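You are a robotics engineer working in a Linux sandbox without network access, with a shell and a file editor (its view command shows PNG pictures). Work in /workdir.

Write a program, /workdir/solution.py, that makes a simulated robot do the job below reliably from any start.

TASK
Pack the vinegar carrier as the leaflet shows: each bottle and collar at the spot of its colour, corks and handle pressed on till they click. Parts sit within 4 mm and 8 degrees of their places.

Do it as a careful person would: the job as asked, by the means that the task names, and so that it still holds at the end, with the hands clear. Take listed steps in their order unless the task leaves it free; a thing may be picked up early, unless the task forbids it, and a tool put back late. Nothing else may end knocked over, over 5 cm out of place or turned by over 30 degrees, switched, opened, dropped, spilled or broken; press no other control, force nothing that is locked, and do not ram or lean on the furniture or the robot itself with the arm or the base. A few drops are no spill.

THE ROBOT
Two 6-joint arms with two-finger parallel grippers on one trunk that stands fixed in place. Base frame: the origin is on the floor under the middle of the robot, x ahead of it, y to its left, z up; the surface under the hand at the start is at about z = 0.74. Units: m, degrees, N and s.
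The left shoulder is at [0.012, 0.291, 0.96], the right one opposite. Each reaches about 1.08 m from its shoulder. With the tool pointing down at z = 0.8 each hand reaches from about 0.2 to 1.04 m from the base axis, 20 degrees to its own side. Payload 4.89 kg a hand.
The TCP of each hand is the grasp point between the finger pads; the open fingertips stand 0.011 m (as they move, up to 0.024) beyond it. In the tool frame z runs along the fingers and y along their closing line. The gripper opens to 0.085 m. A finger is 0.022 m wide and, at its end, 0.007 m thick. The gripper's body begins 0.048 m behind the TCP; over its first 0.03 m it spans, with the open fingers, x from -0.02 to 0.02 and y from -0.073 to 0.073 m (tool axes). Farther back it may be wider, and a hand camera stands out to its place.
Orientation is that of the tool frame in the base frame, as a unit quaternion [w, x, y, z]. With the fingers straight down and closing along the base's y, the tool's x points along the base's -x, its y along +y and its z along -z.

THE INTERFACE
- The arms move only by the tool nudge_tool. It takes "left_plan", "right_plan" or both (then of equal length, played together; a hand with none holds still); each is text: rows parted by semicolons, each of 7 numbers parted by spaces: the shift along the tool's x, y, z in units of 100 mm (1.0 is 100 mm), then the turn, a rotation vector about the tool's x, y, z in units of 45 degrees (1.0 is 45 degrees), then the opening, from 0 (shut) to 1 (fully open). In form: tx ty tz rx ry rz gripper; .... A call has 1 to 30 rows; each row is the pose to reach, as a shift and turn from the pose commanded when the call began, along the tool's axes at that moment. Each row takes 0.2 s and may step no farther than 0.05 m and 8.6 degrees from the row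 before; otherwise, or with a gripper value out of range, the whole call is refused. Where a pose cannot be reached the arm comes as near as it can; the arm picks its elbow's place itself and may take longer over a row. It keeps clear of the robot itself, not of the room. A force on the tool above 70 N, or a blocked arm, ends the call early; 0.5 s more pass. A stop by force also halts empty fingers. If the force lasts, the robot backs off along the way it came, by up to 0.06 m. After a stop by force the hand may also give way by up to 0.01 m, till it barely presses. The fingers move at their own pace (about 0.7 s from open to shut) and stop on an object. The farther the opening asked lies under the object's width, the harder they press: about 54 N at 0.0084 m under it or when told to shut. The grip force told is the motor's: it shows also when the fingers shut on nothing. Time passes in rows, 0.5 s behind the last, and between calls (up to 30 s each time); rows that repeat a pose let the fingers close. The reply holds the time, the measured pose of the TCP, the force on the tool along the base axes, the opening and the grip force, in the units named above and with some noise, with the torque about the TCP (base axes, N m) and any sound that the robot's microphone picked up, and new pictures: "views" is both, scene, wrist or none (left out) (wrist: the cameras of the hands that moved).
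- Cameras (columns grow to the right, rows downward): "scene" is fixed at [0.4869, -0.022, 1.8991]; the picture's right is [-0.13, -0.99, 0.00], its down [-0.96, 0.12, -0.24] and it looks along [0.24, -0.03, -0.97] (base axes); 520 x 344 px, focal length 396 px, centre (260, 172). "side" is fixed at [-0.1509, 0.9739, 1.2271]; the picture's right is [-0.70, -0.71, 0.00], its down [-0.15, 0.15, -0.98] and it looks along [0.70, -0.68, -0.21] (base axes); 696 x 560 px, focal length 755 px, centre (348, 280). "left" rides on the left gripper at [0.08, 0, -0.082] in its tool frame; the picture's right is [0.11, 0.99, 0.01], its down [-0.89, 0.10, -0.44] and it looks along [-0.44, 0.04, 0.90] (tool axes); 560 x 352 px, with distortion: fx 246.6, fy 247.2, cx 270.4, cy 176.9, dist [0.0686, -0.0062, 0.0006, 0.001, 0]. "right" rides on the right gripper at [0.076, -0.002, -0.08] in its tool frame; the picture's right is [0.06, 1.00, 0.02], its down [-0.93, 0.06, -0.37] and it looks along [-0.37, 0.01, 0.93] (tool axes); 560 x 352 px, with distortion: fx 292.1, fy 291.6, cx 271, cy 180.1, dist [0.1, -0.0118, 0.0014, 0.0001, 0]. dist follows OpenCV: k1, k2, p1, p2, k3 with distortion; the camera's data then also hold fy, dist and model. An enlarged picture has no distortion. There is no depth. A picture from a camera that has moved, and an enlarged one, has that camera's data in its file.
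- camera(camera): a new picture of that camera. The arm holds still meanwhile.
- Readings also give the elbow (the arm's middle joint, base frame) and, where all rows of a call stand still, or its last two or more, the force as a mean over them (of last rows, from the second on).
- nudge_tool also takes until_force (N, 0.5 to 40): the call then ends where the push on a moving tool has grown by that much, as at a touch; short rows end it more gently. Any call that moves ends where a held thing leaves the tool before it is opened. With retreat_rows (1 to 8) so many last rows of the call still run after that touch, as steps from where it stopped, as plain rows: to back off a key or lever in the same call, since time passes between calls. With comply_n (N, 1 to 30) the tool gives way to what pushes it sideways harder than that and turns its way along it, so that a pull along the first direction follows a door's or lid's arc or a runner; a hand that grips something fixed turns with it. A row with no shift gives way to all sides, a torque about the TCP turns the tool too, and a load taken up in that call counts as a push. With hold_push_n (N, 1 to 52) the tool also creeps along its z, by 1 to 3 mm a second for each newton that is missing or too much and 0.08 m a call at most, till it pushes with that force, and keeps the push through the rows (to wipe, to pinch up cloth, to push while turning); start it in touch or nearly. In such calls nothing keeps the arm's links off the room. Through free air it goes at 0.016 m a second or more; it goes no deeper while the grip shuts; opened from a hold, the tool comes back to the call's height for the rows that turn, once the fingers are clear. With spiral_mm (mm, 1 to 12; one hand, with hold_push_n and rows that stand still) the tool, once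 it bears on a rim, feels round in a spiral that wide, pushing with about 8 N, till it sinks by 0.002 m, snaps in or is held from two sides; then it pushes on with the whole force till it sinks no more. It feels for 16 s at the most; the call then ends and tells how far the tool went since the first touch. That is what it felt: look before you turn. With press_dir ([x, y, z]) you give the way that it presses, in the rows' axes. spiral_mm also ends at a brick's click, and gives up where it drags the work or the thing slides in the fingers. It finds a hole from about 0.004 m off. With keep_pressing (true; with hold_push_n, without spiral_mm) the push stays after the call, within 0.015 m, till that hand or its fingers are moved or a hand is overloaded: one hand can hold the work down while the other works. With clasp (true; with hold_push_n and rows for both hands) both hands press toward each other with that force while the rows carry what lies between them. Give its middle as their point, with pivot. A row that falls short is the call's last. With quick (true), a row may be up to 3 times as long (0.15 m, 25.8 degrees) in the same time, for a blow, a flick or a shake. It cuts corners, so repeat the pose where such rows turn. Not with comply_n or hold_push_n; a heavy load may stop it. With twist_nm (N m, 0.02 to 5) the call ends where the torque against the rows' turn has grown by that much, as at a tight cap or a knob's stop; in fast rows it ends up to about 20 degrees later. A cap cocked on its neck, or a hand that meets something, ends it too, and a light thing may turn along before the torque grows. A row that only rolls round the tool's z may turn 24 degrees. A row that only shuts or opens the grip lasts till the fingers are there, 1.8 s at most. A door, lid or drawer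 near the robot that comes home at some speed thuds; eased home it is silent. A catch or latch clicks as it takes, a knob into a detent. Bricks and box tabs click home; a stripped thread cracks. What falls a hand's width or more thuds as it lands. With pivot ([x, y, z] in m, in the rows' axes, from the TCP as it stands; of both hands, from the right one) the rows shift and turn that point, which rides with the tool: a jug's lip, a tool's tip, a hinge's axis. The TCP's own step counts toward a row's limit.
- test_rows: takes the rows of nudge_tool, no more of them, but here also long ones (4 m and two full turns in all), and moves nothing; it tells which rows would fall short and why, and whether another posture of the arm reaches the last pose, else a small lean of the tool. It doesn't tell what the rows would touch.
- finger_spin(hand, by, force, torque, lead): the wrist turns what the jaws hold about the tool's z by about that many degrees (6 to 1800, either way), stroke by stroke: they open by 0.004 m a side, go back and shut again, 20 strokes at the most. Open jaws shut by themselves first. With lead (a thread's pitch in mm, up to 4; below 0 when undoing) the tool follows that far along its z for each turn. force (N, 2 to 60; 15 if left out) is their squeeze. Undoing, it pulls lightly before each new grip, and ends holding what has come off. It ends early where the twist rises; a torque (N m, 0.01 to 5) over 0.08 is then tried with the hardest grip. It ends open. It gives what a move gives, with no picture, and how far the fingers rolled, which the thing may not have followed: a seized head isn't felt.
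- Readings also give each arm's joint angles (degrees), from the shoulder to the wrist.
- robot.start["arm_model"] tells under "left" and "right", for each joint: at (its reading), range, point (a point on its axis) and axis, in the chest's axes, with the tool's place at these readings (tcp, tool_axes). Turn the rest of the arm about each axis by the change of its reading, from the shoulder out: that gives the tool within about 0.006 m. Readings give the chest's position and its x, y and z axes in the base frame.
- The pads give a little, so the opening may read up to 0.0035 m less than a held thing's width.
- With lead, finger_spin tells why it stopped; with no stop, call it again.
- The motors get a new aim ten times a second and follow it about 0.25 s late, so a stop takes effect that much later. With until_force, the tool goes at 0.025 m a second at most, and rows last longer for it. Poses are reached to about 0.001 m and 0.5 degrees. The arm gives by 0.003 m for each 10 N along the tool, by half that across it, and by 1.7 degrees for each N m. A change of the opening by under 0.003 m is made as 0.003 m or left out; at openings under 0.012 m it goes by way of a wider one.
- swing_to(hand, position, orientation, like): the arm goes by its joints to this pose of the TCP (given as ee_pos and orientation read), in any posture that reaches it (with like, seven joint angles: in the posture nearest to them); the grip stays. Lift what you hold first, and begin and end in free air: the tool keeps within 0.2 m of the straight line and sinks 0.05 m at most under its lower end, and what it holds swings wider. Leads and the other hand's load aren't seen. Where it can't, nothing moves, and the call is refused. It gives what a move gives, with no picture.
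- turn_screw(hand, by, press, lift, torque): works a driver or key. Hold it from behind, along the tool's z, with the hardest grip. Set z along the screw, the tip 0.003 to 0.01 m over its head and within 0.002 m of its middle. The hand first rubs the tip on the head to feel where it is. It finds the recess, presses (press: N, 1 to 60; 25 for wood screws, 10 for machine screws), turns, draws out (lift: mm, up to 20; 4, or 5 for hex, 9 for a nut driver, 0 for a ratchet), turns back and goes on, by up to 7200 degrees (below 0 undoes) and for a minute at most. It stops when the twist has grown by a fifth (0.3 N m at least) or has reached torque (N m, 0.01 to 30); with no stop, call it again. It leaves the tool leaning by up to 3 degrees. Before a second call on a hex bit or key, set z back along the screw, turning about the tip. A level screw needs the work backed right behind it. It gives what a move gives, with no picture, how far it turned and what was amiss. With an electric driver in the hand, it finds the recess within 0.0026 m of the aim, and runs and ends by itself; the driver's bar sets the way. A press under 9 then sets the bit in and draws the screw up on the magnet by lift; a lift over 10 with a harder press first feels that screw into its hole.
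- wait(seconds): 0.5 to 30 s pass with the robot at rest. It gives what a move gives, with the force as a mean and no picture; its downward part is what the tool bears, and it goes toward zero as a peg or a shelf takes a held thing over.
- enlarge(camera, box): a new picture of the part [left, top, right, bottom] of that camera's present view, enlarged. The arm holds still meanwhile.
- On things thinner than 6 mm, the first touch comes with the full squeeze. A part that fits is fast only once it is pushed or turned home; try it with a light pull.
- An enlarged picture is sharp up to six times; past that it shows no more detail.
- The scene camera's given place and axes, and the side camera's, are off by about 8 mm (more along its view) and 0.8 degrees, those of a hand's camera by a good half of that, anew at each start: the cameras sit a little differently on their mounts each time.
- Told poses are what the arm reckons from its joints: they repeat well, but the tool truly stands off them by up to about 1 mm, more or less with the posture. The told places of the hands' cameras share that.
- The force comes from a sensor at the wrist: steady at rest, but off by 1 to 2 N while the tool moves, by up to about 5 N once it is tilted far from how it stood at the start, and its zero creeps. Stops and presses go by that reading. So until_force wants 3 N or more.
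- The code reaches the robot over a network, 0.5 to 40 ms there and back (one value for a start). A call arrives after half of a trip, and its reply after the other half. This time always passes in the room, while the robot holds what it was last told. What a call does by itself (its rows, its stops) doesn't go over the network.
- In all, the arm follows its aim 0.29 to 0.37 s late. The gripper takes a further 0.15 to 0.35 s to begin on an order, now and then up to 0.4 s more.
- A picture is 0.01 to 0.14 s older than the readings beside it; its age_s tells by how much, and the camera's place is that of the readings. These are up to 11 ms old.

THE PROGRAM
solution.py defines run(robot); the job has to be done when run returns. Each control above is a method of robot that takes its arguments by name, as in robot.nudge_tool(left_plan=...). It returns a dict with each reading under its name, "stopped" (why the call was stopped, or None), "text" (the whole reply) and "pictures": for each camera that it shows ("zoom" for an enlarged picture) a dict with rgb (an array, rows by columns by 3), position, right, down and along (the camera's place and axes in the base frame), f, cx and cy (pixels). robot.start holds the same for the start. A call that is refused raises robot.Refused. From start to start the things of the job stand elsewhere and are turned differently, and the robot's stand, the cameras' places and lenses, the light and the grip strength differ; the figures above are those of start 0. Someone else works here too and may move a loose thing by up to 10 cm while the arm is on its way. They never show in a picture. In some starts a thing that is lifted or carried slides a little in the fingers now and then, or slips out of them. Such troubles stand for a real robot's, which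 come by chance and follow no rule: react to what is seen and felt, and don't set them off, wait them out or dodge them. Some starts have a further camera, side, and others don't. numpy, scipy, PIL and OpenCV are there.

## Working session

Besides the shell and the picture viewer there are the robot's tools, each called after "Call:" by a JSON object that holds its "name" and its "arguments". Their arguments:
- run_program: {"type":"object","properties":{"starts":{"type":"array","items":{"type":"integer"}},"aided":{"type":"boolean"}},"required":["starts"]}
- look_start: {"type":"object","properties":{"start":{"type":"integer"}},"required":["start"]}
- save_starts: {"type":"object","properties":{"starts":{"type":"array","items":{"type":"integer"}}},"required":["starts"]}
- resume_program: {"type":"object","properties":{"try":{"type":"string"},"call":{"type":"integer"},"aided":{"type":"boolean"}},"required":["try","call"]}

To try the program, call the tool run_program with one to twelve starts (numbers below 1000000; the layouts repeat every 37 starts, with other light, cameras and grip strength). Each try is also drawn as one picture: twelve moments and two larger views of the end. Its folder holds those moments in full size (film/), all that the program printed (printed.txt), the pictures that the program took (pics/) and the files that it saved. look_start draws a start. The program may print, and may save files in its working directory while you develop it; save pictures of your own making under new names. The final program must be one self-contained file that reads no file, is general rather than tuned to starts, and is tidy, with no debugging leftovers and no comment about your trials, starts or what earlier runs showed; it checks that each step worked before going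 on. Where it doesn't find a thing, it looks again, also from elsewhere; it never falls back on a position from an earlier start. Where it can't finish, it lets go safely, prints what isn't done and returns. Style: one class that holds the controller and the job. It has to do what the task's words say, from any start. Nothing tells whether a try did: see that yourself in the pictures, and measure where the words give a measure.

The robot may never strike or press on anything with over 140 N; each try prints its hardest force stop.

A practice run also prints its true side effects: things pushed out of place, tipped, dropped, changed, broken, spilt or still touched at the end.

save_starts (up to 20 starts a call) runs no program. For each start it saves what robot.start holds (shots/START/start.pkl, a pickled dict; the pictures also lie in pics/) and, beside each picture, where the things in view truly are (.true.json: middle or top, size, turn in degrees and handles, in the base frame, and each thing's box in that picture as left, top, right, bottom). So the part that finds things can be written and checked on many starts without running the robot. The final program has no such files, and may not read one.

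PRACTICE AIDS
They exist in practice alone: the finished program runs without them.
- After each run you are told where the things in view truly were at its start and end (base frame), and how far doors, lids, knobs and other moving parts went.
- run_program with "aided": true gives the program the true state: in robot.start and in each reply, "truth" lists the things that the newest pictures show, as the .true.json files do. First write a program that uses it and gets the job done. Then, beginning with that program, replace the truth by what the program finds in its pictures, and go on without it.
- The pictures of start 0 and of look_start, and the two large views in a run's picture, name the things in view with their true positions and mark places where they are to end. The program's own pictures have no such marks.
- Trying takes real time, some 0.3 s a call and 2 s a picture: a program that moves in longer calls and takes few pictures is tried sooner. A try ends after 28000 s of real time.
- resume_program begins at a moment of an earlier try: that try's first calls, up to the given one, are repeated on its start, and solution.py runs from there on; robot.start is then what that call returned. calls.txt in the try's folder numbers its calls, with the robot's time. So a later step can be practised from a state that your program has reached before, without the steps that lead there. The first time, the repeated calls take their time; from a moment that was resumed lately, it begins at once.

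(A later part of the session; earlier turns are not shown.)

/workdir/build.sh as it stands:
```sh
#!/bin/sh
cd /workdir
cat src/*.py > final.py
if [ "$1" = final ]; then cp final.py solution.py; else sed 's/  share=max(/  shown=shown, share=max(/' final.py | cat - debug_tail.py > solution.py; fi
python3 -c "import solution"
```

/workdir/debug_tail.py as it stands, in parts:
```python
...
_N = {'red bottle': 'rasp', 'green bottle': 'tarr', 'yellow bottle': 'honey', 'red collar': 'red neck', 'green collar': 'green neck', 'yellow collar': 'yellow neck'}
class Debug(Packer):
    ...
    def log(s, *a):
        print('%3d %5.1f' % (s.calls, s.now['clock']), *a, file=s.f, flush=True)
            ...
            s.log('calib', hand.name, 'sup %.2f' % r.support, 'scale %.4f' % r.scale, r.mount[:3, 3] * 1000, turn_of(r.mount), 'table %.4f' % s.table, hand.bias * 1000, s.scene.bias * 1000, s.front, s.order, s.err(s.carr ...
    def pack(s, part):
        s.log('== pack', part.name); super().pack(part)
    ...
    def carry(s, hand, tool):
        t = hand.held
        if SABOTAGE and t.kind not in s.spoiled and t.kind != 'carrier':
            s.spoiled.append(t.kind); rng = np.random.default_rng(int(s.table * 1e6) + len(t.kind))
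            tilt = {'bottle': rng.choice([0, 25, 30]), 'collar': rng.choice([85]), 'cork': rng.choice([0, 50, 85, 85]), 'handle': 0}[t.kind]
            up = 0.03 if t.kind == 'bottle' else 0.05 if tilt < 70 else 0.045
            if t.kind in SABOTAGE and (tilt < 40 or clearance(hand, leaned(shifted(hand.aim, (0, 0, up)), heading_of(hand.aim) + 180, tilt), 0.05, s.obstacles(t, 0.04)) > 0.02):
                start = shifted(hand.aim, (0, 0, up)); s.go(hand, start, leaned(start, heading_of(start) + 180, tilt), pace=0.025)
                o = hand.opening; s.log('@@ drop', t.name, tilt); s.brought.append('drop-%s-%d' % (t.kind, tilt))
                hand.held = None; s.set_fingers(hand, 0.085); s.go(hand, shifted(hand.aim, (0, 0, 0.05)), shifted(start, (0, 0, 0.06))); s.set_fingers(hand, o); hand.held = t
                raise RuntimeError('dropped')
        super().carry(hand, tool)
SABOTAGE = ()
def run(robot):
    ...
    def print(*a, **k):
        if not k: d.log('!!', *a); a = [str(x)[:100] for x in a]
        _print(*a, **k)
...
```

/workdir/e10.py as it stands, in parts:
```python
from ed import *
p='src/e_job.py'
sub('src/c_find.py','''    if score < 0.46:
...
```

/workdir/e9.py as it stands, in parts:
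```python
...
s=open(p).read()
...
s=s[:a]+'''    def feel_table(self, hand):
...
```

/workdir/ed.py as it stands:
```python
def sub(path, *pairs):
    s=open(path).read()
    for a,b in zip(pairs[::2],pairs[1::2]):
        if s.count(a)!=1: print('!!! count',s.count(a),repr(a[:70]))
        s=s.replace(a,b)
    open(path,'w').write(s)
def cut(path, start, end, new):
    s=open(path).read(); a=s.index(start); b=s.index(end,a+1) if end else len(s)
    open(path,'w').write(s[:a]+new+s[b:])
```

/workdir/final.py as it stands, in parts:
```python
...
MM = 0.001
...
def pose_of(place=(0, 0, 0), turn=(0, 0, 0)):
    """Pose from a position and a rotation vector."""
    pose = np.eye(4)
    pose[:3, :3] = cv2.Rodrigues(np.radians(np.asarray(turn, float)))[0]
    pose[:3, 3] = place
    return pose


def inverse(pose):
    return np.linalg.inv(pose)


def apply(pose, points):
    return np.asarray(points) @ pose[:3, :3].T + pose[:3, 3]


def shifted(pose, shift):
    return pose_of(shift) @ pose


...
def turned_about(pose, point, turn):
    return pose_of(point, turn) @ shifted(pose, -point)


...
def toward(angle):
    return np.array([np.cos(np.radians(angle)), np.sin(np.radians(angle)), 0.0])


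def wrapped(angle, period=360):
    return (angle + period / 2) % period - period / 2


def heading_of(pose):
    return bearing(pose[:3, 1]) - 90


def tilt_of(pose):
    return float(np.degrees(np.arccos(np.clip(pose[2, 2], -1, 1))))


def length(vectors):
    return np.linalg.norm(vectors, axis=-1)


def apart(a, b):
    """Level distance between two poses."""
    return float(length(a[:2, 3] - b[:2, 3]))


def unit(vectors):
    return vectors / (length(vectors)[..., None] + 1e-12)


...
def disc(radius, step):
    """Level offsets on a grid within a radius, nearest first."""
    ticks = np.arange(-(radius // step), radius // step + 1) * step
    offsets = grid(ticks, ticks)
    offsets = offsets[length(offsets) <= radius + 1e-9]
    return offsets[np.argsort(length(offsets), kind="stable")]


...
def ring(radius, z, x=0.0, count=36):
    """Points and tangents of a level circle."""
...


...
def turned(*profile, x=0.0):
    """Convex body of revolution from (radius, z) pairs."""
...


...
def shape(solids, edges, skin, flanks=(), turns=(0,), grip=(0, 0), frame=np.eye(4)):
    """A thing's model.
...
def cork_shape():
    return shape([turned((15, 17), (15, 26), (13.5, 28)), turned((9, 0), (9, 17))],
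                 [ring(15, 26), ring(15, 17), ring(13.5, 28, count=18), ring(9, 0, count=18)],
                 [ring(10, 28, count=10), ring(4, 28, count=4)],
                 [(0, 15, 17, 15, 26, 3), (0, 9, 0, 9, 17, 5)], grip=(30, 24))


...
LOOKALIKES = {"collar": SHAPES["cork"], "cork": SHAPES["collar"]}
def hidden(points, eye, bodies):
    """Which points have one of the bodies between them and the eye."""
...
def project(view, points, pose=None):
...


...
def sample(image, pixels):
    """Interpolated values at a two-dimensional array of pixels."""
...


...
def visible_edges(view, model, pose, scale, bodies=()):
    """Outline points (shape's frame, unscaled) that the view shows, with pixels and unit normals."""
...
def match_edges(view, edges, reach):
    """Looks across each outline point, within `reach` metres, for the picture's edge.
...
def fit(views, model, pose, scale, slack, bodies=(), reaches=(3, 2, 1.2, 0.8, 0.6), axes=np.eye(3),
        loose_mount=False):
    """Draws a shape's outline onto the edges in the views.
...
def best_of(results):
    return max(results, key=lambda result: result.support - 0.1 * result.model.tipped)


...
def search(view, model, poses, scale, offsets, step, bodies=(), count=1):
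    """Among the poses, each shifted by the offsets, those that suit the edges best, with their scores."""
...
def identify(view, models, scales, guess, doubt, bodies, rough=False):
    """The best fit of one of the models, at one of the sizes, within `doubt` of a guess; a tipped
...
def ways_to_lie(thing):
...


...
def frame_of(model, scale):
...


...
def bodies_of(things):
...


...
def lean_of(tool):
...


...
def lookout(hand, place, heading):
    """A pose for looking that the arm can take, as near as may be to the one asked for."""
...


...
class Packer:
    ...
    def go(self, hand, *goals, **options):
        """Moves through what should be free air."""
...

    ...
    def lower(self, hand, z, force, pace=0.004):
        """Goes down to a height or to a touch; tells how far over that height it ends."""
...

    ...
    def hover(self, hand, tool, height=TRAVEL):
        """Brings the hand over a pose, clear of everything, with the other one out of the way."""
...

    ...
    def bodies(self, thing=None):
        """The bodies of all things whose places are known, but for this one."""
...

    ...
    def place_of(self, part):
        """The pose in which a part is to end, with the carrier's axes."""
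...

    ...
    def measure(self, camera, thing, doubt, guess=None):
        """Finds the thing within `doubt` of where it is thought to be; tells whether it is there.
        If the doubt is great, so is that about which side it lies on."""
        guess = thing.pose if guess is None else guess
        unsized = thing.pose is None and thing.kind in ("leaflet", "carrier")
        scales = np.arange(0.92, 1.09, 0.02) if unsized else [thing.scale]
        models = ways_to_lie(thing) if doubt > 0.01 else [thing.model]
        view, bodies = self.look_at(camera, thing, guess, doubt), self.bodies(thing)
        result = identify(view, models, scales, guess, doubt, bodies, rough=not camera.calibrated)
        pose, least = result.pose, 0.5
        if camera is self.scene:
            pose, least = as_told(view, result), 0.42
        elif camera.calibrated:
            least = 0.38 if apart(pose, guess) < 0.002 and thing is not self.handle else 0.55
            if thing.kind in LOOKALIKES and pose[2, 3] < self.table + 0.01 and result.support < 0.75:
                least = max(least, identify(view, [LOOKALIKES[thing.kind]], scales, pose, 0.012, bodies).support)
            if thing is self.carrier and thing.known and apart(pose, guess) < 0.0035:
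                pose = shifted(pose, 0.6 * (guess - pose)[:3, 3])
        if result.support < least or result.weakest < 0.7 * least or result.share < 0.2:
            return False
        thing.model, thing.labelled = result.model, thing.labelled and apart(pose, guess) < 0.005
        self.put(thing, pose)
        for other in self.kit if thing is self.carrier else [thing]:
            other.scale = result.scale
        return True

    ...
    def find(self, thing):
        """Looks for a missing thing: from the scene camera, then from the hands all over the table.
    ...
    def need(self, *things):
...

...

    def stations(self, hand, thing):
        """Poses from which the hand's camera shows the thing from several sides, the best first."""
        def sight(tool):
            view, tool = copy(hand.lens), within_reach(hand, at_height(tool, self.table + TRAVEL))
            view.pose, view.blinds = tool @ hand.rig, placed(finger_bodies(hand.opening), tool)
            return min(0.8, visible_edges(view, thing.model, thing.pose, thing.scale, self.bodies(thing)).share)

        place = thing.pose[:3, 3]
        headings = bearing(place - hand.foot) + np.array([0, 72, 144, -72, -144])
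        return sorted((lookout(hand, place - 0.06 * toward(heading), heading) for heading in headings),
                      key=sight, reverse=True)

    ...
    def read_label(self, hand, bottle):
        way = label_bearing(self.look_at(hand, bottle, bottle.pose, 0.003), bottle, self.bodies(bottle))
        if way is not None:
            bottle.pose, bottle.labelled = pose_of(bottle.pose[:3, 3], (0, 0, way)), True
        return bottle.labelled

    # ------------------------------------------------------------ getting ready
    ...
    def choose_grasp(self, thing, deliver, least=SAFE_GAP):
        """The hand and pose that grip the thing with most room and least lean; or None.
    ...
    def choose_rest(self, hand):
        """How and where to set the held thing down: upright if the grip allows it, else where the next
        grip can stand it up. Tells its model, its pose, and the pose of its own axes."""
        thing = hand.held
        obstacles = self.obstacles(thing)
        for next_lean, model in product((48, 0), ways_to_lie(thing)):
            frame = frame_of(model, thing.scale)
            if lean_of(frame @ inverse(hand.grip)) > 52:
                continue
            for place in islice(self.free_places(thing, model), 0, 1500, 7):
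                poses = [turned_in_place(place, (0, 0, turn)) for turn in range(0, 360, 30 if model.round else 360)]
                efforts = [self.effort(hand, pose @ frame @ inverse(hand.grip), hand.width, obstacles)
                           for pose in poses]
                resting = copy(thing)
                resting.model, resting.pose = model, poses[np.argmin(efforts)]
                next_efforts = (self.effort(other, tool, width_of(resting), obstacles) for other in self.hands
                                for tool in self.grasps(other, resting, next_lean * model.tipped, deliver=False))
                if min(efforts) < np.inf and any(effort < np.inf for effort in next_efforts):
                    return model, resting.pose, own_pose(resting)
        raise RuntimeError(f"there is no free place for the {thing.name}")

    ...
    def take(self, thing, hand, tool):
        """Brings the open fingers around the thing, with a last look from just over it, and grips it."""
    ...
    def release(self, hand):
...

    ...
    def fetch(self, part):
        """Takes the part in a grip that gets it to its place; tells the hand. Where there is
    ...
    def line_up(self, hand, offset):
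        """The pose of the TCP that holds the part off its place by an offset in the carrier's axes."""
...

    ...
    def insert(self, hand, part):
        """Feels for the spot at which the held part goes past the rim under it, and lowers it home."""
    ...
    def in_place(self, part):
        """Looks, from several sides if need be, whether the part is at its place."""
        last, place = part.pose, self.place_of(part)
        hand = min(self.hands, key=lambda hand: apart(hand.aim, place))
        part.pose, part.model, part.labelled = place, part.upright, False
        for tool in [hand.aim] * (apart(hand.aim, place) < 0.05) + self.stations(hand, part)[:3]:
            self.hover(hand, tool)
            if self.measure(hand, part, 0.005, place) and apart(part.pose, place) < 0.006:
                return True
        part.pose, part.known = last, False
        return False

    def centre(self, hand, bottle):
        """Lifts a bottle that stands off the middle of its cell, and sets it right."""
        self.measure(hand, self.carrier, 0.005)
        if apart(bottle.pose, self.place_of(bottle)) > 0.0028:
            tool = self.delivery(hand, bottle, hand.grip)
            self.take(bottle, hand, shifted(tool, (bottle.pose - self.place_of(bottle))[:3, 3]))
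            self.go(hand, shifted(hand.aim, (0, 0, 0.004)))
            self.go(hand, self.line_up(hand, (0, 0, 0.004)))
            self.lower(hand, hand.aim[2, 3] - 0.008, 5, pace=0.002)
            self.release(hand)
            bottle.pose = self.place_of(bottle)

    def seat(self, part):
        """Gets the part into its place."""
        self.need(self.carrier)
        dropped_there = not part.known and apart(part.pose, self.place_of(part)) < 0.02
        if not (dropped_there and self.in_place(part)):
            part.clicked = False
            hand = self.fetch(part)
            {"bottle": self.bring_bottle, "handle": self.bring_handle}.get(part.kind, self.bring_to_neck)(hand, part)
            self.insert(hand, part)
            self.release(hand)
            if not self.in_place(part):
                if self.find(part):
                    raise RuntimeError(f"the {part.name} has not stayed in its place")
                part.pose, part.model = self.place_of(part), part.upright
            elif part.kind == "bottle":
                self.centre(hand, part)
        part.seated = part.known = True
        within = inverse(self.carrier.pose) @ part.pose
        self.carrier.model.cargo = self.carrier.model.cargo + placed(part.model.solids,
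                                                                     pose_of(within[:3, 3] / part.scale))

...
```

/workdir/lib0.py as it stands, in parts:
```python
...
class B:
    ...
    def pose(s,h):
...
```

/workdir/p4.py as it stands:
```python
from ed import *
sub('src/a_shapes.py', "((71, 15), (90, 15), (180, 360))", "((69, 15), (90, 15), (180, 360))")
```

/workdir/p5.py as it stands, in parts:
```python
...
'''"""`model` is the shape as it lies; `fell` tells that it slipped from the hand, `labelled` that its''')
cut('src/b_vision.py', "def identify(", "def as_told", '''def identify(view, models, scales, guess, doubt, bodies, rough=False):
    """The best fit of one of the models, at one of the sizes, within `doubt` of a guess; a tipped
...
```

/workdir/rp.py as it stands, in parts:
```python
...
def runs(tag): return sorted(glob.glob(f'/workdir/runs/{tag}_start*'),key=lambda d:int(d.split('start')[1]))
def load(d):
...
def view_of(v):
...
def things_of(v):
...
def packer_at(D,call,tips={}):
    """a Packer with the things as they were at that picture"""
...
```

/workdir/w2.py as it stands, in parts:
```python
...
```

```bash
cd /workdir && cat > w6.py <<'E'
from rp import *
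N={'red':'rasp','green':'tarr','yellow':'honey'}
rows=[]
for tag in ('023','024','025','027','028','030'):
  for d in runs(tag):
    try: D=load(d)
    except Exception: continue
    for c,n in N.items():
        L=[l for l in D['L'] if f'{c} bottle' in l]
        def last(key,before=9999): 
            r=[l for l in L if key in l and int(l.split()[0])<before]; return r[-1] if r else None
        tk=int(last('took').split()[0]); lab=last(f'label {c} bottle True',tk); pre=int(last('measure',tk).split()[0]); g=[int(l.split()[0]) for l in L if ' grip ' in l and int(l.split()[0])>tk][0]
        def yaw(call,n=n): 
            return [x for v in D['views'] if v['call']<=call for x in v['truth'] if n in x['name']][-1]['yaw']
        h=lambda call:heading_of(D['V'][call]['tool'])
        try: le=float(lab.split()[-1])
        except: continue
        est=[t for t in D['V'][pre+0]['things'] if t[0]==f'{c} bottle'][0][1]
        r=(le,wrapped(heading_of(est)-yaw(pre)+90),wrapped(yaw(tk)-yaw(pre)),wrapped(yaw(g)-h(g)-yaw(tk)+h(tk)),wrapped(yaw(g)-yaw(g+1,'carrier')),lean_of(D['V'][tk]['tool']))
        rows.append(r)
        if abs(r[4])>3.5: print(d.split('/')[-1],c,np.array(r).round(1))
rows=np.array(rows); print('label, before grip, twist at grip, twist carried, total, lean'); print(len(rows),rows.std(0),rows.mean(0),abs(rows).max(0))
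E
python3 w6.py
```

```text
023_start76 red [ 0.   0.4  0.  -3.5 -4.   0.2]Traceback (most recent call last):
  File "/workdir/w6.py", line 12, in <module>
    tk=int(last('took').split()[0]); lab=last(f'label {c} bottle True',tk); pre=int(last('measure',tk).split()[0]); g=[int(l.split()[0]) for l in L if ' grip ' in l and int(l.split()[0])>tk][0]
                                                                                                                      ~~~~~~~~~~~~~~~~~~~~~~~~~~~~~~~~~~~~~~~~~~~~~~~~~~~~~~~~~~~~~~~~~~~~~~~~^^^
IndexError: list index out of range
```

```bash
cd /workdir && sed -i "s/tk=int(last('took').split()\[0\]);/tk=int(last('took',int(last(' grip ').split()[0])).split()[0]);/" w6.py && python3 w6.py
```

```text
023_start76 red [ 0.   0.4  0.  -3.5 -4.   0.2]
023_start80 yellow [ 4.   4.2  0.   0.1 -4.   0.2]
023_start81 green [-2.  -1.9  0.   4.3  6.   0.3]
023_start82 green [-3.  -2.5  0.   4.2  7.   0.3]
023_start83 red [-4.  -3.5  0.   3.5  7.   0.2]
023_start85 green [ 2.   1.6  0.  -3.6 -5.   0.2]
023_start93 yellow [ 4.   4.4  0.  -0.3 -5.   0.2]
024_start89 green [ 1.   0.7  0.  -3.7 -4.   0.3]
025_start113 yellow [ 1.   1.4  0.  -4.1 -5.   0.2]
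025_start115 green [ 1.   0.6  0.  -4.3 -5.   0.3]
025_start115 yellow [ 0.  -0.   0.   4.9  5.   0.1]
025_start118 red [ 1.   1.5  0.  -3.8 -6.   0.2]
025_start123 red [ 0.   0.4  0.  -3.7 -4.   0.2]
025_start130 yellow [ 1.   1.   0.  -4.  -6.   0.2]
028_start78 yellow [ 0.   0.4  0.  -4.4 -5.   0.2]
030_start30 red [ 3.   3.5  0.  -0.  -4.   0.3]
label, before grip, twist at grip, twist carried, total, lean
123 [1.37 1.33 0.   1.44 2.2  2.46] [ 0.09  0.12  0.   -0.17 -0.29  0.99] [ 4.    4.41  0.    4.95  7.   10.27]
```

```bash
cd /workdir && cat > w7.py <<'E'
from rp import *
import os,collections
S=[]
for d in sorted(glob.glob('/workdir/runs/0[123]*_start*')):
    if int(d.split('/')[-1][:3])<16 or not os.path.exists(d+'/log.pkl'): continue
    try: D=load(d)
    except Exception: continue
    n0=0
    for l in D['L']:
        m=re.match(r'\s*(\d+)\s+\S+ measure (left|right) cork',l)
        if not m: continue
        v=D['V'].get(int(m[1]))
        if v is None or 'things' not in v: continue
        w=view_of(v); T=[x for x in v['truth'] if 'cork' in x['name'] and x['centre'][2]<v['table']+0.03 and length(project(w,np.array(x['centre']))-w.size/2)<60]
        if not T: continue
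        tilt=T[0].get('tilt',0)
        if tilt<5:
            n0+=1
            if n0>4: continue
        v=dict(v); v['truth']=T; S.append((d.split('/')[-1],v,tilt))
pickle.dump(S,open('/tmp/corks.pkl','wb'))
print(collections.Counter((round(t/10)*10,v['tool'][2,3]-v['table']>0.2) for _,v,t in S)); print({n for n,v,t in S if t>150})
D=load('030_start29')
for call in (327,345,352,359):
    v=D['V'][call]; w=view_of(v); s=v['things'][1][2]
    m=shape([turned((15,2),(15,11))],[ring(15,11),ring(15,2)],[ring(1,1)]); r=fit([w],m,pose_of((.477,.044,v['table'])),s,(3,3,0,0,0,0,0)); out=[]
    for rad,z in product((7,7.5,8,8.5,9),(26,27,28,29)):
        m2=shape([turned((5,2),(5,z))],[ring(rad,z)],[ring(1,1)]); e=match_edges(w,visible_edges(w,m2,r.pose,s),0.002); out.append((round(float(np.mean(np.minimum(abs(e.off)/e.density*1000,1))),2),rad,z))
    print(call,'%.2f'%r.support,sorted(out)[:4])
E
python3 w7.py
```

```text
Counter({(0, np.True_): 290, (70, np.True_): 122, (180, np.True_): 52, (0, np.False_): 41, (70, np.False_): 38, (180, np.False_): 38, (10, np.True_): 2, (10, np.False_): 1})
{'022_start54', '030_start29', '021_start54', '022_start74'}
327 0.81 [(0.17, 7.5, 28), (0.26, 7.5, 27), (0.34, 7, 28), (0.38, 7, 27)]
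345 0.74 [(0.15, 7.5, 28), (0.25, 7.5, 27), (0.32, 7, 28), (0.37, 7, 27)]
352 0.82 [(0.16, 7.5, 28), (0.27, 7.5, 27), (0.37, 7, 28), (0.41, 7, 27)]
359 0.82 [(0.13, 7.5, 28), (0.27, 7.5, 27), (0.34, 7, 28), (0.4, 7, 27)]
```

```bash
cd /workdir && python3 - <<'E'
from ed import sub
sub('src/a_shapes.py','''turned((9, 0), (9, 17))],
                 [ring(15, 26), ring(15, 17), ring(13.5, 28, count=18), ring(9, 0, count=18)],''','''turned((7.5, 0), (9, 2), (9, 17))],
                 [ring(15, 26), ring(15, 17), ring(13.5, 28, count=18), ring(7.5, 0, count=18)],''','(0, 9, 0, 9, 17, 5)','(0, 9, 2, 9, 17, 5)')
E
cat src/*.py > final.py; cat > w8.py <<'E'
from rp import *
from multiprocessing import Pool
cv2.setNumThreads(1)
S=[s for s in pickle.load(open('/tmp/corks.pkl','rb')) if s[1]['tool'][2,3]-s[1]['table']>0.2]
def f(x):
    n,v,tilt=x; w=view_of(v); T=things_of(v); c=T[-1]; s=T[1].scale; g=pose_of((*v['truth'][0]['centre'][:2],v['table']))
    B=bodies_of(t for t in T if t.known and apart(t.pose,g)>0.02)
    R=[identify(w,[m],[s],g,0.025,B) if m.round else identify(w,[m,m],[s],g,0.025,B) for m in ways_to_lie(c)]
    r=R[0]; top=apply(r.pose,(disc(0.012,0.002)+(0,0,.028))*s); top=top[~hidden(top,w.pose[:3,3],w.blinds+B)]
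    b=sample(w.layers,project(w,top)[None])[0,:,0]+5 if len(top) else [1]; plain=np.percentile(b,85)/np.percentile(b,15)
    r=R[3]; P=[apply(r.pose,ring(a,z)[:,:3]*MM*s) for a,z in ((5,28),(12.5,11))]; b=[np.median(sample(w.layers,project(w,p)[None])[0,:,0])+5 for p in P]
    return n,v['call'],tilt,[r.support for r in R],plain,b[0]/b[1],R[0].share
if __name__=='__main__':
    O=Pool(8).map(f,S); pickle.dump(O,open('/tmp/co.pkl','wb'))
    for name,sel in (('up',lambda t:t<20),('side',lambda t:50<t<100),('down',lambda t:t>150)):
        A=np.array([[*o[3],o[4],o[5]] for o in O if sel(o[2]) and o[6]>0.5]); print(name,len(A)); print(np.percentile(A,[0,5,50,95,100],axis=0)); print('picked',np.bincount((A[:,:4]-[0,.1,.1,.1]).argmax(1),minlength=4))
E
nproc; OMP_NUM_THREADS=1 timeout 550 python3 w8.py
```

```text
2
up 291
[[0.65 0.   0.   0.   1.06 0.23]
 [0.75 0.41 0.27 0.56 1.08 0.92]
 [0.86 0.53 0.36 0.65 1.13 1.01]
 [0.97 0.69 0.51 0.71 1.66 1.55]
 [1.   0.76 1.   0.92 5.65 2.35]]
picked [287   0   4   0]
side 122
[[0.28 0.46 0.29 0.24 1.15 0.5 ]
 [0.31 0.66 0.32 0.27 1.29 0.64]
 [0.38 0.8  0.37 0.37 2.68 1.02]
 [0.59 0.95 0.52 0.57 5.22 2.24]
 [0.66 0.96 0.56 0.6  5.39 2.59]]
picked [  2 120   0   0]
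down 52
[[0.47 0.34 0.28 0.79 2.71 1.66]
 [0.58 0.36 0.29 0.83 2.79 2.55]
 [0.63 0.43 0.33 0.86 3.07 2.91]
 [0.71 0.51 0.38 0.9  3.23 3.03]
 [0.74 0.52 0.42 0.92 3.96 3.07]]
picked [ 0  0  0 52]
```

```bash
cd /workdir && cat > w9.py <<'E'
from w8 import *
O=pickle.load(open('/tmp/co.pkl','rb'))
for (n,v,tilt),o in zip(S,O):
    k=(np.array(o[3])-[0,.1,.1,.1]).argmax()
    if k!=(0 if tilt<20 else 1 if tilt<100 else 3):
        w=view_of(v); T=things_of(v); c=T[-1]; s=T[1].scale; g=pose_of((*v['truth'][0]['centre'][:2],v['table'])); B=bodies_of(t for t in T if t.known and apart(t.pose,g)>0.02)
        m=ways_to_lie(c)[k]; r=identify(w,[m,m],[s],g,0.025,B); q=identify(w,ways_to_lie(c),[s],g,0.025,B)
        print(n,v['call'],tilt,np.array(o[3]),'winner share %.2f off %.0f'%(r.share,apart(r.pose,g)*1000),'| pipeline tip %.0f sup %.2f sh %.2f'%(tilt_of(q.model.frame),q.support,q.share))
E
python3 w9.py
python3 - <<'E'
from ed import sub, cut
p='src/e_job.py'
sub(p,'''        unsized = thing.pose is None and thing.kind in ("leaflet", "carrier")
        scales = np.arange(0.92, 1.09, 0.02) if unsized else [thing.scale]
''','''        unsized = thing.pose is None or not any(hand.calibrated for hand in self.hands)
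        scales = np.arange(0.92, 1.09, 0.02) if unsized and thing.kind in ("leaflet", "carrier") else [thing.scale]
''')
sub(p,'''        grip can stand it up. Tells its model, its pose, and the pose of its own axes."""
        thing = hand.held
        obstacles = self.obstacles(thing)
        for next_lean, model in product((48, 0), ways_to_lie(thing)):
            frame = frame_of(model, thing.scale)
            if lean_of(frame @ inverse(hand.grip)) > 52:
''','''        grip can stand it up. A small thing may be let go at a slant, which keeps the hand higher.
        Tells its model, its pose, and the pose of its own axes."""
        thing = hand.held
        obstacles, slants = self.obstacles(thing), (0, 10) if thing.kind in LOOKALIKES else (0,)
        for next_lean, model, slant in product((48, 0), ways_to_lie(thing), slants):
            frame = frame_of(model, thing.scale)
            righting = unit(np.cross((frame @ inverse(hand.grip))[:3, 2], (0, 0, -1)))
            frame = turned_about(frame, model.middle * thing.scale, slant * righting)
            if lean_of(frame @ inverse(hand.grip)) > 52:
''')
s=open(p).read()
a=s.index('    def centre(self, hand, bottle):'); b=s.index('        within = inverse(self.carrier.pose) @ part.pose')
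s=s[:a]+'''    def label_twist(self, bottle):
        """Measures a packed bottle from the front; tells how far its label is turned aside."""
        hand, foot = self.hand_over(bottle.pose), bottle.pose[:3, 3]
        front = heading_of(self.carrier.pose) + 90 * self.front
        for way in sorted(front + np.array([-35, 35]), key=lambda way: toward(way) @ hand.aim[:3, 0], reverse=True):
            self.hover(hand, lookout(hand, foot + 0.06 * toward(way), way + 180))
            self.measure(hand, self.carrier, 0.005)
            if self.measure(hand, bottle, 0.005) and self.read_label(hand, bottle):
                return wrapped(heading_of(bottle.pose) - front)
        return 0.0

    def set_right(self, bottle):
        """While a packed bottle stands off the middle of its cell or is turned, lifts it and sets it right."""
        for _ in range(4):
            twist = np.clip(self.label_twist(bottle), -20, 20)
            bottle.pose = pose_of(bottle.pose[:3, 3], (0, 0, heading_of(self.carrier.pose) + 90 * self.front + twist))
            bottle.labelled = True
            askew = abs(twist) > 3.5 or apart(bottle.pose, self.place_of(bottle)) > 0.0028
            choice = askew and self.choose_grasp(bottle, deliver=True, least=MM)
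            if not choice:
                return
            hand = choice[0]
            self.take(bottle, *choice)
            self.go(hand, shifted(hand.aim, (0, 0, 0.004)))
            self.go(hand, self.line_up(hand, (0, 0, 0.004)))
            self.lower(hand, hand.aim[2, 3] - 0.008, 5, pace=0.002)
            self.release(hand)

    def seat(self, part):
        """Gets the part into its place."""
        self.need(self.carrier)
        if apart(part.pose, self.place_of(part)) > 0.02 or not self.in_place(part):
            part.clicked = False
            hand = self.fetch(part)
            {"bottle": self.bring_bottle, "handle": self.bring_handle}.get(part.kind, self.bring_to_neck)(hand, part)
            self.insert(hand, part)
            self.release(hand)
            if not self.in_place(part):
                if self.find(part):
                    raise RuntimeError(f"the {part.name} has not stayed in its place")
                part.pose, part.model, part.known = self.place_of(part), part.upright, True
        if part.kind == "bottle":
            self.set_right(part)
        part.seated = True
'''+s[b:]
open(p,'w').write(s)
sub(p,'''        hand = min(self.hands, key=lambda hand: apart(hand.aim, place))
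        part.pose''','''        hand = self.hand_over(place)
        part.pose''')
sub(p,'''    def stations(self, hand, thing):''','''    def hand_over(self, pose):
        return min(self.hands, key=lambda hand: apart(hand.aim, pose))

    def stations(self, hand, thing):''')
sub(p,'''            bottle.pose, bottle.labelled = pose_of(bottle.pose[:3, 3], (0, 0, way)), True
        return bottle.labelled
''','''            bottle.pose, bottle.labelled = pose_of(bottle.pose[:3, 3], (0, 0, way)), True
        return way is not None
''')
sub('debug_tail.py','''    def pack(s, part):''','''    def label_twist(s, b):
        t = super().label_twist(b); T = {x['name'][:4]: x['yaw'] for x in s.truth}; k = _N[b.name][:4]
        s.log('== twist', b.name, '%.1f' % t, 'true', k in T and round(wrapped(T[k] - 90 - heading_of(s.carrier.pose) - 90 * s.front), 1), 'off %.1f' % (1000 * apart(b.pose, s.place_of(b)))); return t
    def pack(s, part):''')
E
./build.sh; awk 'length>120' final.py
```

```text
021_start55 53 0 [0.74 0.46 0.94 0.52] winner share 0.22 off 25 | pipeline tip 90 sup 0.94 sh 0.22
021_start55 54 0 [0.79 0.39 0.94 0.53] winner share 0.22 off 26 | pipeline tip 90 sup 0.94 sh 0.22
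022_start56 226 68 [0.39 0.46 0.42 0.42] winner share 1.00 off 6 | pipeline tip 0 sup 0.39 sh 1.00
022_start56 257 68 [0.38 0.47 0.39 0.45] winner share 1.00 off 25 | pipeline tip 0 sup 0.38 sh 1.00
023_start75 107 0 [0.84 0.   1.   0.  ] winner share 0.09 off 24 | pipeline tip 0 sup 0.84 sh 0.62
023_start75 108 0 [0.84 0.   0.94 0.  ] winner share 0.18 off 24 | pipeline tip 0 sup 0.84 sh 0.62
```

```bash
cd /workdir && python3 - <<'E'
from ed import sub
sub('src/b_vision.py','result.support - 0.1 * result.model.tipped)','result.support * min(1, result.share / 0.35) - 0.1 * result.model.tipped)')
sub('src/e_job.py','''        hand, foot = self.hand_over(bottle.pose), bottle.pose[:3, 3]
        front = heading_of(self.carrier.pose) + 90 * self.front
        for way in sorted(front + np.array([-35, 35]), key=lambda way: toward(way) @ hand.aim[:3, 0], reverse=True):
''','''        hand, foot = self.hand_over(bottle.pose), bottle.pose[:3, 3]
        front, to_post = heading_of(self.carrier.pose) + 90 * self.front, foot - self.carrier.pose[:3, 3]
        for way in sorted((front - 35, front + 35), key=lambda way: toward(way) @ to_post):
''')
sub('debug_tail.py','SABOTAGE = ()','SABOTAGE = ("cork",)')
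sub('debug_tail.py',"if SABOTAGE and t.kind not in s.spoiled and t.kind != 'carrier':\n            s.spoiled.append(t.kind); rng = np.random.default_rng(int(s.table * 1e6) + len(t.kind))","if SABOTAGE and id(t) not in s.spoiled and t.kind != 'carrier':\n            s.spoiled.append(id(t)); rng = np.random.default_rng(int(s.table * 1e6) + len(s.spoiled))")
E
./build.sh; awk 'length>120' final.py; python3 w2.py | grep chosen; cat > w10.py <<'E'
from rp import *
import time
out=[]
for d in runs('024')+runs('025')+runs('030'):
    D=load(d); l=[l for l in D['L'] if re.search('measure (left|right) carrier',l)][0]; call=int(l.split()[0]); v=D['V'][call]
    P=packer_at(D,call); w=view_of(v); P.look_at=lambda *a:w
    for h in P.hands: h.calibrated=False
    s0=P.carrier.scale; t=time.time(); r=identify(w,[P.carrier.model],np.arange(0.92,1.09,0.02),P.carrier.pose,0.04,P.bodies(P.carrier),rough=True)
    T=[x for x in v['truth'] if 'carrier' in x['name']][0]
    out.append((float(l.split('sup ')[1][:4]),r.support,s0-D['views'][-1]['things'][1][2],r.scale-D['views'][-1]['things'][1][2],1000*length((r.pose[:3,3]-T['centre'])[:2]),time.time()-t))
np.set_printoptions(precision=3); print('old sup, new sup, old scale err, new scale err, pos err, s'); print(np.percentile(out,[0,50,100],axis=0)); print(np.array(out[-1]))
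E
python3 w10.py
```

```text
chosen 90.0 [ 0.46 -0.    0.73]
chosen 90.0 [0.46 0.   0.73]
old sup, new sup, old scale err, new scale err, pos err, s
[[ 0.44   0.719 -0.041 -0.057  0.837  0.907]
 [ 0.875  0.877 -0.003  0.009  2.992  1.032]
 [ 0.94   0.943  0.019  0.068 10.289  1.237]]
[ 0.44   0.938 -0.041  0.02   3.877  1.008]
```

```bash
cd /workdir && cat > w11.py <<'E'
from rp import *
out=[]
for d in runs('023')+runs('024')+runs('025')+runs('027')+runs('030'):
    D=load(d); cl=[l for l in D['L'] if ' calib ' in l and 'None None' not in l][0]; end=int(cl.split()[0])
    Vs=[v for v in D['views'] if v['call']<=end][-5:]; v=Vs[0]
    P=packer_at(D,v['call']); w=view_of(v); B=P.bodies(P.carrier); S=D['views'][-1]['things'][1][2]
    r=identify(w,[P.carrier.model],np.arange(0.92,1.09,0.02),P.carrier.pose,0.04,B,rough=True)
    q=fit([view_of(x) for x in Vs[1:]],P.carrier.model,r.pose,r.scale,(10,10,0,0,0,3,3),B,(12,10,8,6,4,3,2,1.5,1.2,1,0.8),loose_mount=True)
    T=[x for x in v['truth'] if 'carrier' in x['name']][0]
    out.append((q.support-float(cl.split('sup ')[1][:4]),r.scale-S,q.scale-S,1000*length((q.pose[:3,3]-T['centre'])[:2])))
np.set_printoptions(precision=4); print(len(out),'d sup, first scale err, final scale diff, pos err'); print(np.percentile(out,[0,5,50,95,100],axis=0))
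E
python3 w11.py
```

```text
40 d sup, first scale err, final scale diff, pos err
[[-0.0058 -0.0573 -0.0021  0.1488]
 [-0.0044 -0.0411 -0.0017  0.2133]
 [-0.0009  0.007  -0.0003  0.6168]
 [ 0.0039  0.0376  0.0014  1.4494]
 [ 0.005   0.0675  0.0027  1.7452]]
```

Call:
{"name": "run_program", "arguments": {"starts": [29,30,57,58,59,60,65,66], "aided": true}}

```text
start 29: the program ran to its end; ended at 750 s after 533 calls; force stops 0; side effects: none; picture: runs/031_start29/film.png
truly, at the start (base frame, m): bottle carrier middle [0.677, 0.233, 0.833], turned -144.0 degrees; raspberry vinegar bottle middle [0.7, 0.402, 0.81], turned -56.0 degrees; red neck collar middle [0.67, -0.088, 0.738], turned 144.0 degrees; tarragon vinegar bottle middle [0.687, 0.61, 0.81], turned 42.0 degrees; green neck collar middle [0.722, -0.19, 0.738], turned 120.0 degrees; honey vinegar bottle middle [0.52, 0.319, 0.81], turned -54.0 degrees; yellow neck collar middle [0.719, 0.003, 0.738], turned 111.0 degrees; cork stopper middle [0.596, -0.232, 0.743], turned 87.0 degrees; cork stopper middle [0.535, 0.01, 0.743], turned 72.0 degrees; cork stopper middle [0.455, -0.083, 0.743], turned 43.0 degrees; oak handle middle [0.782, -0.028, 0.738], turned -97.0 degrees
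truly, at the end (base frame, m): bottle carrier middle [0.558, 0.174, 0.833], turned -144.0 degrees; raspberry vinegar bottle middle [0.606, 0.207, 0.817], turned -145.0 degrees; red neck collar middle [0.606, 0.207, 0.869], turned 174.0 degrees; tarragon vinegar bottle middle [0.559, 0.174, 0.817], turned -140.0 degrees; green neck collar middle [0.559, 0.174, 0.869], turned 142.0 degrees; honey vinegar bottle middle [0.512, 0.14, 0.817], turned -144.0 degrees; yellow neck collar middle [0.512, 0.14, 0.869], turned 167.0 degrees; cork stopper middle [0.606, 0.207, 0.895], turned 129.0 degrees; cork stopper middle [0.559, 0.174, 0.895], turned 137.0 degrees; cork stopper middle [0.512, 0.14, 0.895], turned 160.0 degrees; oak handle middle [0.558, 0.174, 0.928], turned -145.0 degrees
Setback: dropped
Setback: dropped
The carrier is packed.
off 1.5/-1 1.2/4 1.1/0 1.5 1.2 1.1 1.5 1.1 1.0 0.5
calls 533 clock 750.5 cpu 60 carrier drop-cork-50 cork cork cork drop-cork-0 cork cork

start 30: the program ran to its end; ended at 767 s after 545 calls; force stops 0; side effects: none; picture: runs/031_start30/film.png
truly, at the start (base frame, m): bottle carrier middle [0.647, 0.091, 0.844], turned 27.0 degrees; raspberry vinegar bottle middle [0.692, 0.436, 0.819], turned 160.0 degrees; red neck collar middle [0.856, -0.262, 0.739], turned 4.0 degrees; tarragon vinegar bottle middle [0.601, 0.241, 0.819], turned 100.0 degrees; green neck collar middle [0.628, -0.081, 0.739], turned 65.0 degrees; honey vinegar bottle middle [0.74, 0.28, 0.819], turned 21.0 degrees; yellow neck collar middle [0.782, -0.208, 0.739], turned -79.0 degrees; cork stopper middle [0.713, -0.072, 0.746], turned 19.0 degrees; cork stopper middle [0.71, -0.228, 0.746], turned 143.0 degrees; cork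 stopper middle [0.9, 0.072, 0.745], turned -174.0 degrees; oak handle middle [0.818, -0.034, 0.739], turned -80.0 degrees
truly, at the end (base frame, m): bottle carrier middle [0.647, 0.091, 0.844], turned 27.0 degrees; raspberry vinegar bottle middle [0.59, 0.064, 0.827], turned 28.0 degrees; red neck collar middle [0.59, 0.064, 0.884], turned 32.0 degrees; tarragon vinegar bottle middle [0.648, 0.091, 0.827], turned 26.0 degrees; green neck collar middle [0.649, 0.091, 0.884], turned 98.0 degrees; honey vinegar bottle middle [0.704, 0.12, 0.827], turned 28.0 degrees; yellow neck collar middle [0.704, 0.12, 0.884], turned -58.0 degrees; cork stopper middle [0.59, 0.064, 0.913], turned 18.0 degrees; cork stopper middle [0.704, 0.12, 0.913], turned 16.0 degrees; cork stopper middle [0.648, 0.091, 0.913], turned 89.0 degrees; oak handle middle [0.647, 0.091, 0.948], turned -154.0 degrees
Setback: dropped
Setback: dropped
Setback: dropped
The carrier is packed.
off 1.6/1 1.0/-1 0.9/1 1.6 2.0 0.9 1.6 1.0 0.9 0.1
calls 545 clock 767.0 cpu 61 drop-cork-50 cork drop-cork-0 cork cork drop-cork-50 cork

start 57: the program ran to its end; ended at 723 s after 513 calls; force stops 0; side effects: none; picture: runs/031_start57/film.png
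truly, at the start (base frame, m): bottle carrier middle [0.867, -0.016, 0.857], turned -173.0 degrees; raspberry vinegar bottle middle [0.77, 0.167, 0.832], turned 162.0 degrees; red neck collar middle [0.758, -0.324, 0.753], turned 172.0 degrees; tarragon vinegar bottle middle [1.008, 0.029, 0.832], turned -99.0 degrees; green neck collar middle [0.796, -0.454, 0.753], turned -128.0 degrees; honey vinegar bottle middle [0.869, 0.239, 0.832], turned -129.0 degrees; yellow neck collar middle [0.726, -0.175, 0.753], turned 141.0 degrees; cork stopper middle [0.922, -0.383, 0.759], turned 35.0 degrees; cork stopper middle [0.681, -0.422, 0.759], turned -70.0 degrees; cork stopper middle [0.919, -0.196, 0.759], turned -66.0 degrees; oak handle middle [0.848, -0.253, 0.753], turned -108.0 degrees
truly, at the end (base frame, m): bottle carrier middle [0.867, -0.016, 0.857], turned -174.0 degrees; raspberry vinegar bottle middle [0.93, -0.01, 0.84], turned -173.0 degrees; red neck collar middle [0.93, -0.01, 0.897], turned -177.0 degrees; tarragon vinegar bottle middle [0.866, -0.017, 0.84], turned -98.0 degrees; green neck collar middle [0.866, -0.017, 0.897], turned 123.0 degrees; honey vinegar bottle middle [0.804, -0.023, 0.84], turned -173.0 degrees; yellow neck collar middle [0.805, -0.023, 0.897], turned 68.0 degrees; cork stopper middle [0.804, -0.023, 0.926], turned 48.0 degrees; cork stopper middle [0.865, -0.017, 0.927], turned -34.0 degrees; cork stopper middle [0.93, -0.01, 0.927], turned -44.0 degrees; oak handle middle [0.848, -0.253, 0.753], turned -108.0 degrees
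Setback: no grip reaches the green bottle
Setback: no grip reaches the green bottle
Setback: no grip reaches the green bottle
Setback: no grip reaches the green bottle
Setback: no grip reaches the green bottle
Setback: no grip reaches the green bottle
Setback: no grip reaches the green bottle
Setback: the cork is out of reach
Setback: the cork is out of reach
Setback: the cork is out of reach
Setback: the cork is out of reach
Setback: the cork is out of reach
Setback: the cork is out of reach
Setback: dropped
Setback: the cork has moved
Setback: the cork is out of reach
Setback: the cork is out of reach
Setback: the cork is out of reach
Setback: the cork is out of reach
Setback: the cork is out of reach
Setback: the cork is out of reach
Setback: the cork is out of reach
Setback: the cork is out of reach
Setback: the cork is out of reach
Setback: the cork is out of reach
Setback: the cork is out of reach
Setback: the cork is out of reach
Setback: the cork is out of reach
Setback: the cork is out of reach
Setback: the cork is out of reach
Setback: the cork is out of reach
Not done: cork, cork, handle.
off 0.9/1 1.4/76 0.6/1 0.8 1.4 0.7 1.7 2.7 0.7 315.6
calls 513 clock 723.0 cpu 103 bottle bottle bottle bottle bottle bottle bottle bottle collar drop-cork-85

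start 58: the program ran to its end; ended at 735 s after 541 calls; force stops 0; side effects: none; picture: runs/031_start58/film.png
truly, at the start (base frame, m): bottle carrier middle [0.693, 0.155, 0.849], turned -84.0 degrees; raspberry vinegar bottle middle [0.537, 0.226, 0.826], turned 107.0 degrees; red neck collar middle [0.704, -0.027, 0.751], turned -127.0 degrees; tarragon vinegar bottle middle [0.859, 0.373, 0.826], turned 60.0 degrees; green neck collar middle [0.703, -0.144, 0.751], turned -163.0 degrees; honey vinegar bottle middle [0.708, 0.512, 0.826], turned 11.0 degrees; yellow neck collar middle [0.747, -0.052, 0.751], turned 3.0 degrees; cork stopper middle [0.462, -0.146, 0.756], turned -112.0 degrees; cork stopper middle [0.572, 0.094, 0.756], turned -78.0 degrees; cork stopper middle [0.719, -0.241, 0.756], turned 23.0 degrees; oak handle middle [0.825, -0.07, 0.751], turned -94.0 degrees; leaflet middle [0.984, -0.143, 0.877], turned -89.0 degrees
truly, at the end (base frame, m): bottle carrier middle [0.678, 0.125, 0.849], turned -61.0 degrees; raspberry vinegar bottle middle [0.65, 0.178, 0.833], turned -61.0 degrees; red neck collar middle [0.65, 0.178, 0.887], turned 40.0 degrees; tarragon vinegar bottle middle [0.678, 0.125, 0.833], turned -60.0 degrees; green neck collar middle [0.678, 0.125, 0.887], turned -44.0 degrees; honey vinegar bottle middle [0.708, 0.073, 0.833], turned -60.0 degrees; yellow neck collar middle [0.708, 0.073, 0.887], turned -63.0 degrees; cork stopper middle [0.678, 0.125, 0.915], turned -33.0 degrees; cork stopper middle [0.65, 0.178, 0.915], turned -120.0 degrees; cork stopper middle [0.708, 0.073, 0.915], turned -93.0 degrees; oak handle middle [0.678, 0.125, 0.948], turned -61.0 degrees
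Setback: dropped
Setback: dropped
The carrier is packed.
off 1.7/0 0.1/1 0.6/1 1.7 0.1 0.6 1.9 0.9 1.0 0.6
calls 541 clock 735.1 cpu 49 carrier drop-cork-85 cork drop-cork-50 cork cork

start 59: the program ran to its end; ended at 823 s after 564 calls; force stops 0; side effects: none; picture: runs/031_start59/film.png
truly, at the start (base frame, m): bottle carrier middle [0.852, 0.222, 0.862], turned 155.0 degrees; raspberry vinegar bottle middle [0.923, 0.311, 0.836], turned -168.0 degrees; red neck collar middle [0.835, -0.166, 0.752], turned -104.0 degrees; tarragon vinegar bottle middle [0.724, 0.366, 0.836], turned -67.0 degrees; green neck collar middle [0.964, -0.216, 0.752], turned -173.0 degrees; honey vinegar bottle middle [0.878, 0.459, 0.836], turned 101.0 degrees; yellow neck collar middle [0.841, -0.01, 0.752], turned 145.0 degrees; cork stopper middle [0.604, -0.201, 0.758], turned 116.0 degrees; cork stopper middle [0.743, -0.05, 0.758], turned -114.0 degrees; cork stopper middle [0.884, 0.043, 0.758], turned 156.0 degrees; oak handle middle [0.95, -0.028, 0.752], turned -86.0 degrees
truly, at the end (base frame, m): bottle carrier middle [0.657, 0.132, 0.862], turned 155.0 degrees; raspberry vinegar bottle middle [0.717, 0.103, 0.844], turned 154.0 degrees; red neck collar middle [0.717, 0.103, 0.904], turned -130.0 degrees; tarragon vinegar bottle middle [0.657, 0.134, 0.844], turned 154.0 degrees; green neck collar middle [0.657, 0.134, 0.904], turned 158.0 degrees; honey vinegar bottle middle [0.596, 0.162, 0.844], turned 154.0 degrees; yellow neck collar middle [0.596, 0.162, 0.904], turned 120.0 degrees; cork stopper middle [0.717, 0.103, 0.935], turned 6.0 degrees; cork stopper middle [0.657, 0.134, 0.935], turned 116.0 degrees; cork stopper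 middle [0.596, 0.162, 0.935], turned 146.0 degrees; oak handle middle [0.657, 0.132, 0.972], turned -25.0 degrees
Setback: the yellow collar has moved
Setback: dropped
Setback: dropped
The carrier is packed.
off 1.0/-1 2.0/-1 1.9/-1 1.0 2.1 2.0 1.0 2.0 2.0 0.3
calls 564 clock 823.4 cpu 65 carrier drop-cork-85 cork cork drop-cork-85 cork cork handle

start 60: the program ran to its end; ended at 652 s after 484 calls; force stops 0; side effects: none; picture: runs/031_start60/film.png
truly, at the start (base frame, m): bottle carrier middle [0.856, 0.181, 0.847], turned -152.0 degrees; raspberry vinegar bottle middle [0.845, 0.43, 0.823], turned -91.0 degrees; red neck collar middle [0.902, -0.24, 0.744], turned 106.0 degrees; tarragon vinegar bottle middle [0.817, 0.311, 0.823], turned -51.0 degrees; green neck collar middle [0.716, -0.123, 0.744], turned 92.0 degrees; honey vinegar bottle middle [0.738, 0.297, 0.823], turned -53.0 degrees; yellow neck collar middle [0.754, -0.026, 0.744], turned 78.0 degrees; cork stopper middle [0.613, 0.039, 0.75], turned 38.0 degrees; cork stopper middle [0.689, -0.333, 0.75], turned 138.0 degrees; cork stopper middle [1.008, -0.007, 0.75], turned -85.0 degrees; oak handle middle [0.927, -0.061, 0.744], turned -89.0 degrees
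truly, at the end (base frame, m): bottle carrier middle [0.601, 0.136, 0.847], turned -164.0 degrees; raspberry vinegar bottle middle [0.661, 0.152, 0.831], turned -165.0 degrees; red neck collar middle [0.662, 0.152, 0.887], turned 116.0 degrees; tarragon vinegar bottle middle [0.601, 0.136, 0.831], turned -165.0 degrees; green neck collar middle [0.602, 0.136, 0.887], turned 108.0 degrees; honey vinegar bottle middle [0.539, 0.12, 0.831], turned -168.0 degrees; yellow neck collar middle [0.54, 0.12, 0.887], turned 14.0 degrees; cork stopper middle [0.661, 0.152, 0.916], turned -11.0 degrees; cork stopper middle [0.539, 0.12, 0.916], turned 115.0 degrees; cork stopper middle [0.601, 0.136, 0.916], turned 25.0 degrees; oak handle middle [0.601, 0.136, 0.951], turned -164.0 degrees
Setback: dropped
Setback: dropped
The carrier is packed.
off 1.5/-1 0.7/-1 2.3/-4 1.5 1.0 1.5 T3 1.5 0.8 2.3 0.9
calls 484 clock 652.1 cpu 47 carrier drop-cork-50 cork drop-cork-85 cork

start 65: the program ran to its end; ended at 600 s after 442 calls; force stops 0; side effects: none; picture: runs/031_start65/film.png
truly, at the start (base frame, m): bottle carrier middle [0.688, 0.229, 0.843], turned -70.0 degrees; raspberry vinegar bottle middle [0.825, 0.431, 0.82], turned 54.0 degrees; red neck collar middle [0.712, -0.094, 0.747], turned -52.0 degrees; tarragon vinegar bottle middle [0.578, 0.439, 0.82], turned 45.0 degrees; green neck collar middle [0.533, -0.002, 0.747], turned -70.0 degrees; honey vinegar bottle middle [0.694, 0.508, 0.82], turned 32.0 degrees; yellow neck collar middle [0.673, 0.068, 0.747], turned 56.0 degrees; cork stopper middle [0.571, 0.283, 0.753], turned -126.0 degrees; cork stopper middle [0.514, 0.191, 0.753], turned 73.0 degrees; cork stopper middle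 [0.808, 0.126, 0.753], turned 41.0 degrees; oak handle middle [0.764, -0.05, 0.747], turned -95.0 degrees
truly, at the end (base frame, m): bottle carrier middle [0.6, 0.139, 0.843], turned -94.0 degrees; raspberry vinegar bottle middle [0.605, 0.197, 0.827], turned -94.0 degrees; red neck collar middle [0.605, 0.197, 0.879], turned 40.0 degrees; tarragon vinegar bottle middle [0.601, 0.139, 0.827], turned -94.0 degrees; green neck collar middle [0.601, 0.139, 0.879], turned 11.0 degrees; honey vinegar bottle middle [0.597, 0.082, 0.827], turned -93.0 degrees; yellow neck collar middle [0.597, 0.081, 0.879], turned 119.0 degrees; cork stopper middle [0.597, 0.082, 0.906], turned 70.0 degrees; cork stopper middle [0.605, 0.197, 0.906], turned 13.0 degrees; cork stopper middle [0.601, 0.139, 0.906], turned -10.0 degrees; oak handle middle [0.6, 0.139, 0.938], turned -94.0 degrees
Setback: the cork has moved
The carrier is packed.
off 1.3/0 1.2/0 1.3/1 1.3 1.2 1.4 1.1 1.0 1.2 0.1
calls 442 clock 599.9 cpu 34 carrier

start 66: the program ran to its end; ended at 774 s after 556 calls; force stops 0; side effects: none; picture: runs/031_start66/film.png
truly, at the start (base frame, m): bottle carrier middle [0.677, 0.233, 0.833], turned -144.0 degrees; raspberry vinegar bottle middle [0.7, 0.402, 0.81], turned -56.0 degrees; red neck collar middle [0.67, -0.088, 0.738], turned 144.0 degrees; tarragon vinegar bottle middle [0.687, 0.611, 0.81], turned 42.0 degrees; green neck collar middle [0.722, -0.19, 0.738], turned 120.0 degrees; honey vinegar bottle middle [0.52, 0.319, 0.81], turned -54.0 degrees; yellow neck collar middle [0.719, 0.003, 0.738], turned 111.0 degrees; cork stopper middle [0.596, -0.232, 0.743], turned 87.0 degrees; cork stopper middle [0.535, 0.01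, 0.743], turned 72.0 degrees; cork stopper middle [0.455, -0.083, 0.743], turned 43.0 degrees; oak handle middle [0.782, -0.028, 0.738], turned -97.0 degrees
truly, at the end (base frame, m): bottle carrier middle [0.558, 0.173, 0.833], turned -144.0 degrees; raspberry vinegar bottle middle [0.605, 0.207, 0.817], turned -145.0 degrees; red neck collar middle [0.605, 0.207, 0.869], turned 174.0 degrees; tarragon vinegar bottle middle [0.559, 0.174, 0.817], turned -144.0 degrees; green neck collar middle [0.559, 0.174, 0.869], turned 145.0 degrees; honey vinegar bottle middle [0.512, 0.14, 0.817], turned -145.0 degrees; yellow neck collar middle [0.512, 0.14, 0.869], turned 166.0 degrees; cork stopper middle [0.605, 0.207, 0.895], turned 135.0 degrees; cork stopper middle [0.512, 0.14, 0.895], turned 137.0 degrees; cork stopper middle [0.559, 0.174, 0.895], turned -63.0 degrees; oak handle middle [0.558, 0.173, 0.928], turned -145.0 degrees
Setback: dropped
Setback: dropped
Setback: the cork has moved
The carrier is packed.
off 1.0/-1 1.6/0 1.1/-1 0.9 1.5 1.0 0.8 1.5 1.0 0.5
calls 556 clock 773.7 cpu 57 carrier drop-cork-50 cork cork drop-cork-50 cork cork cork
```

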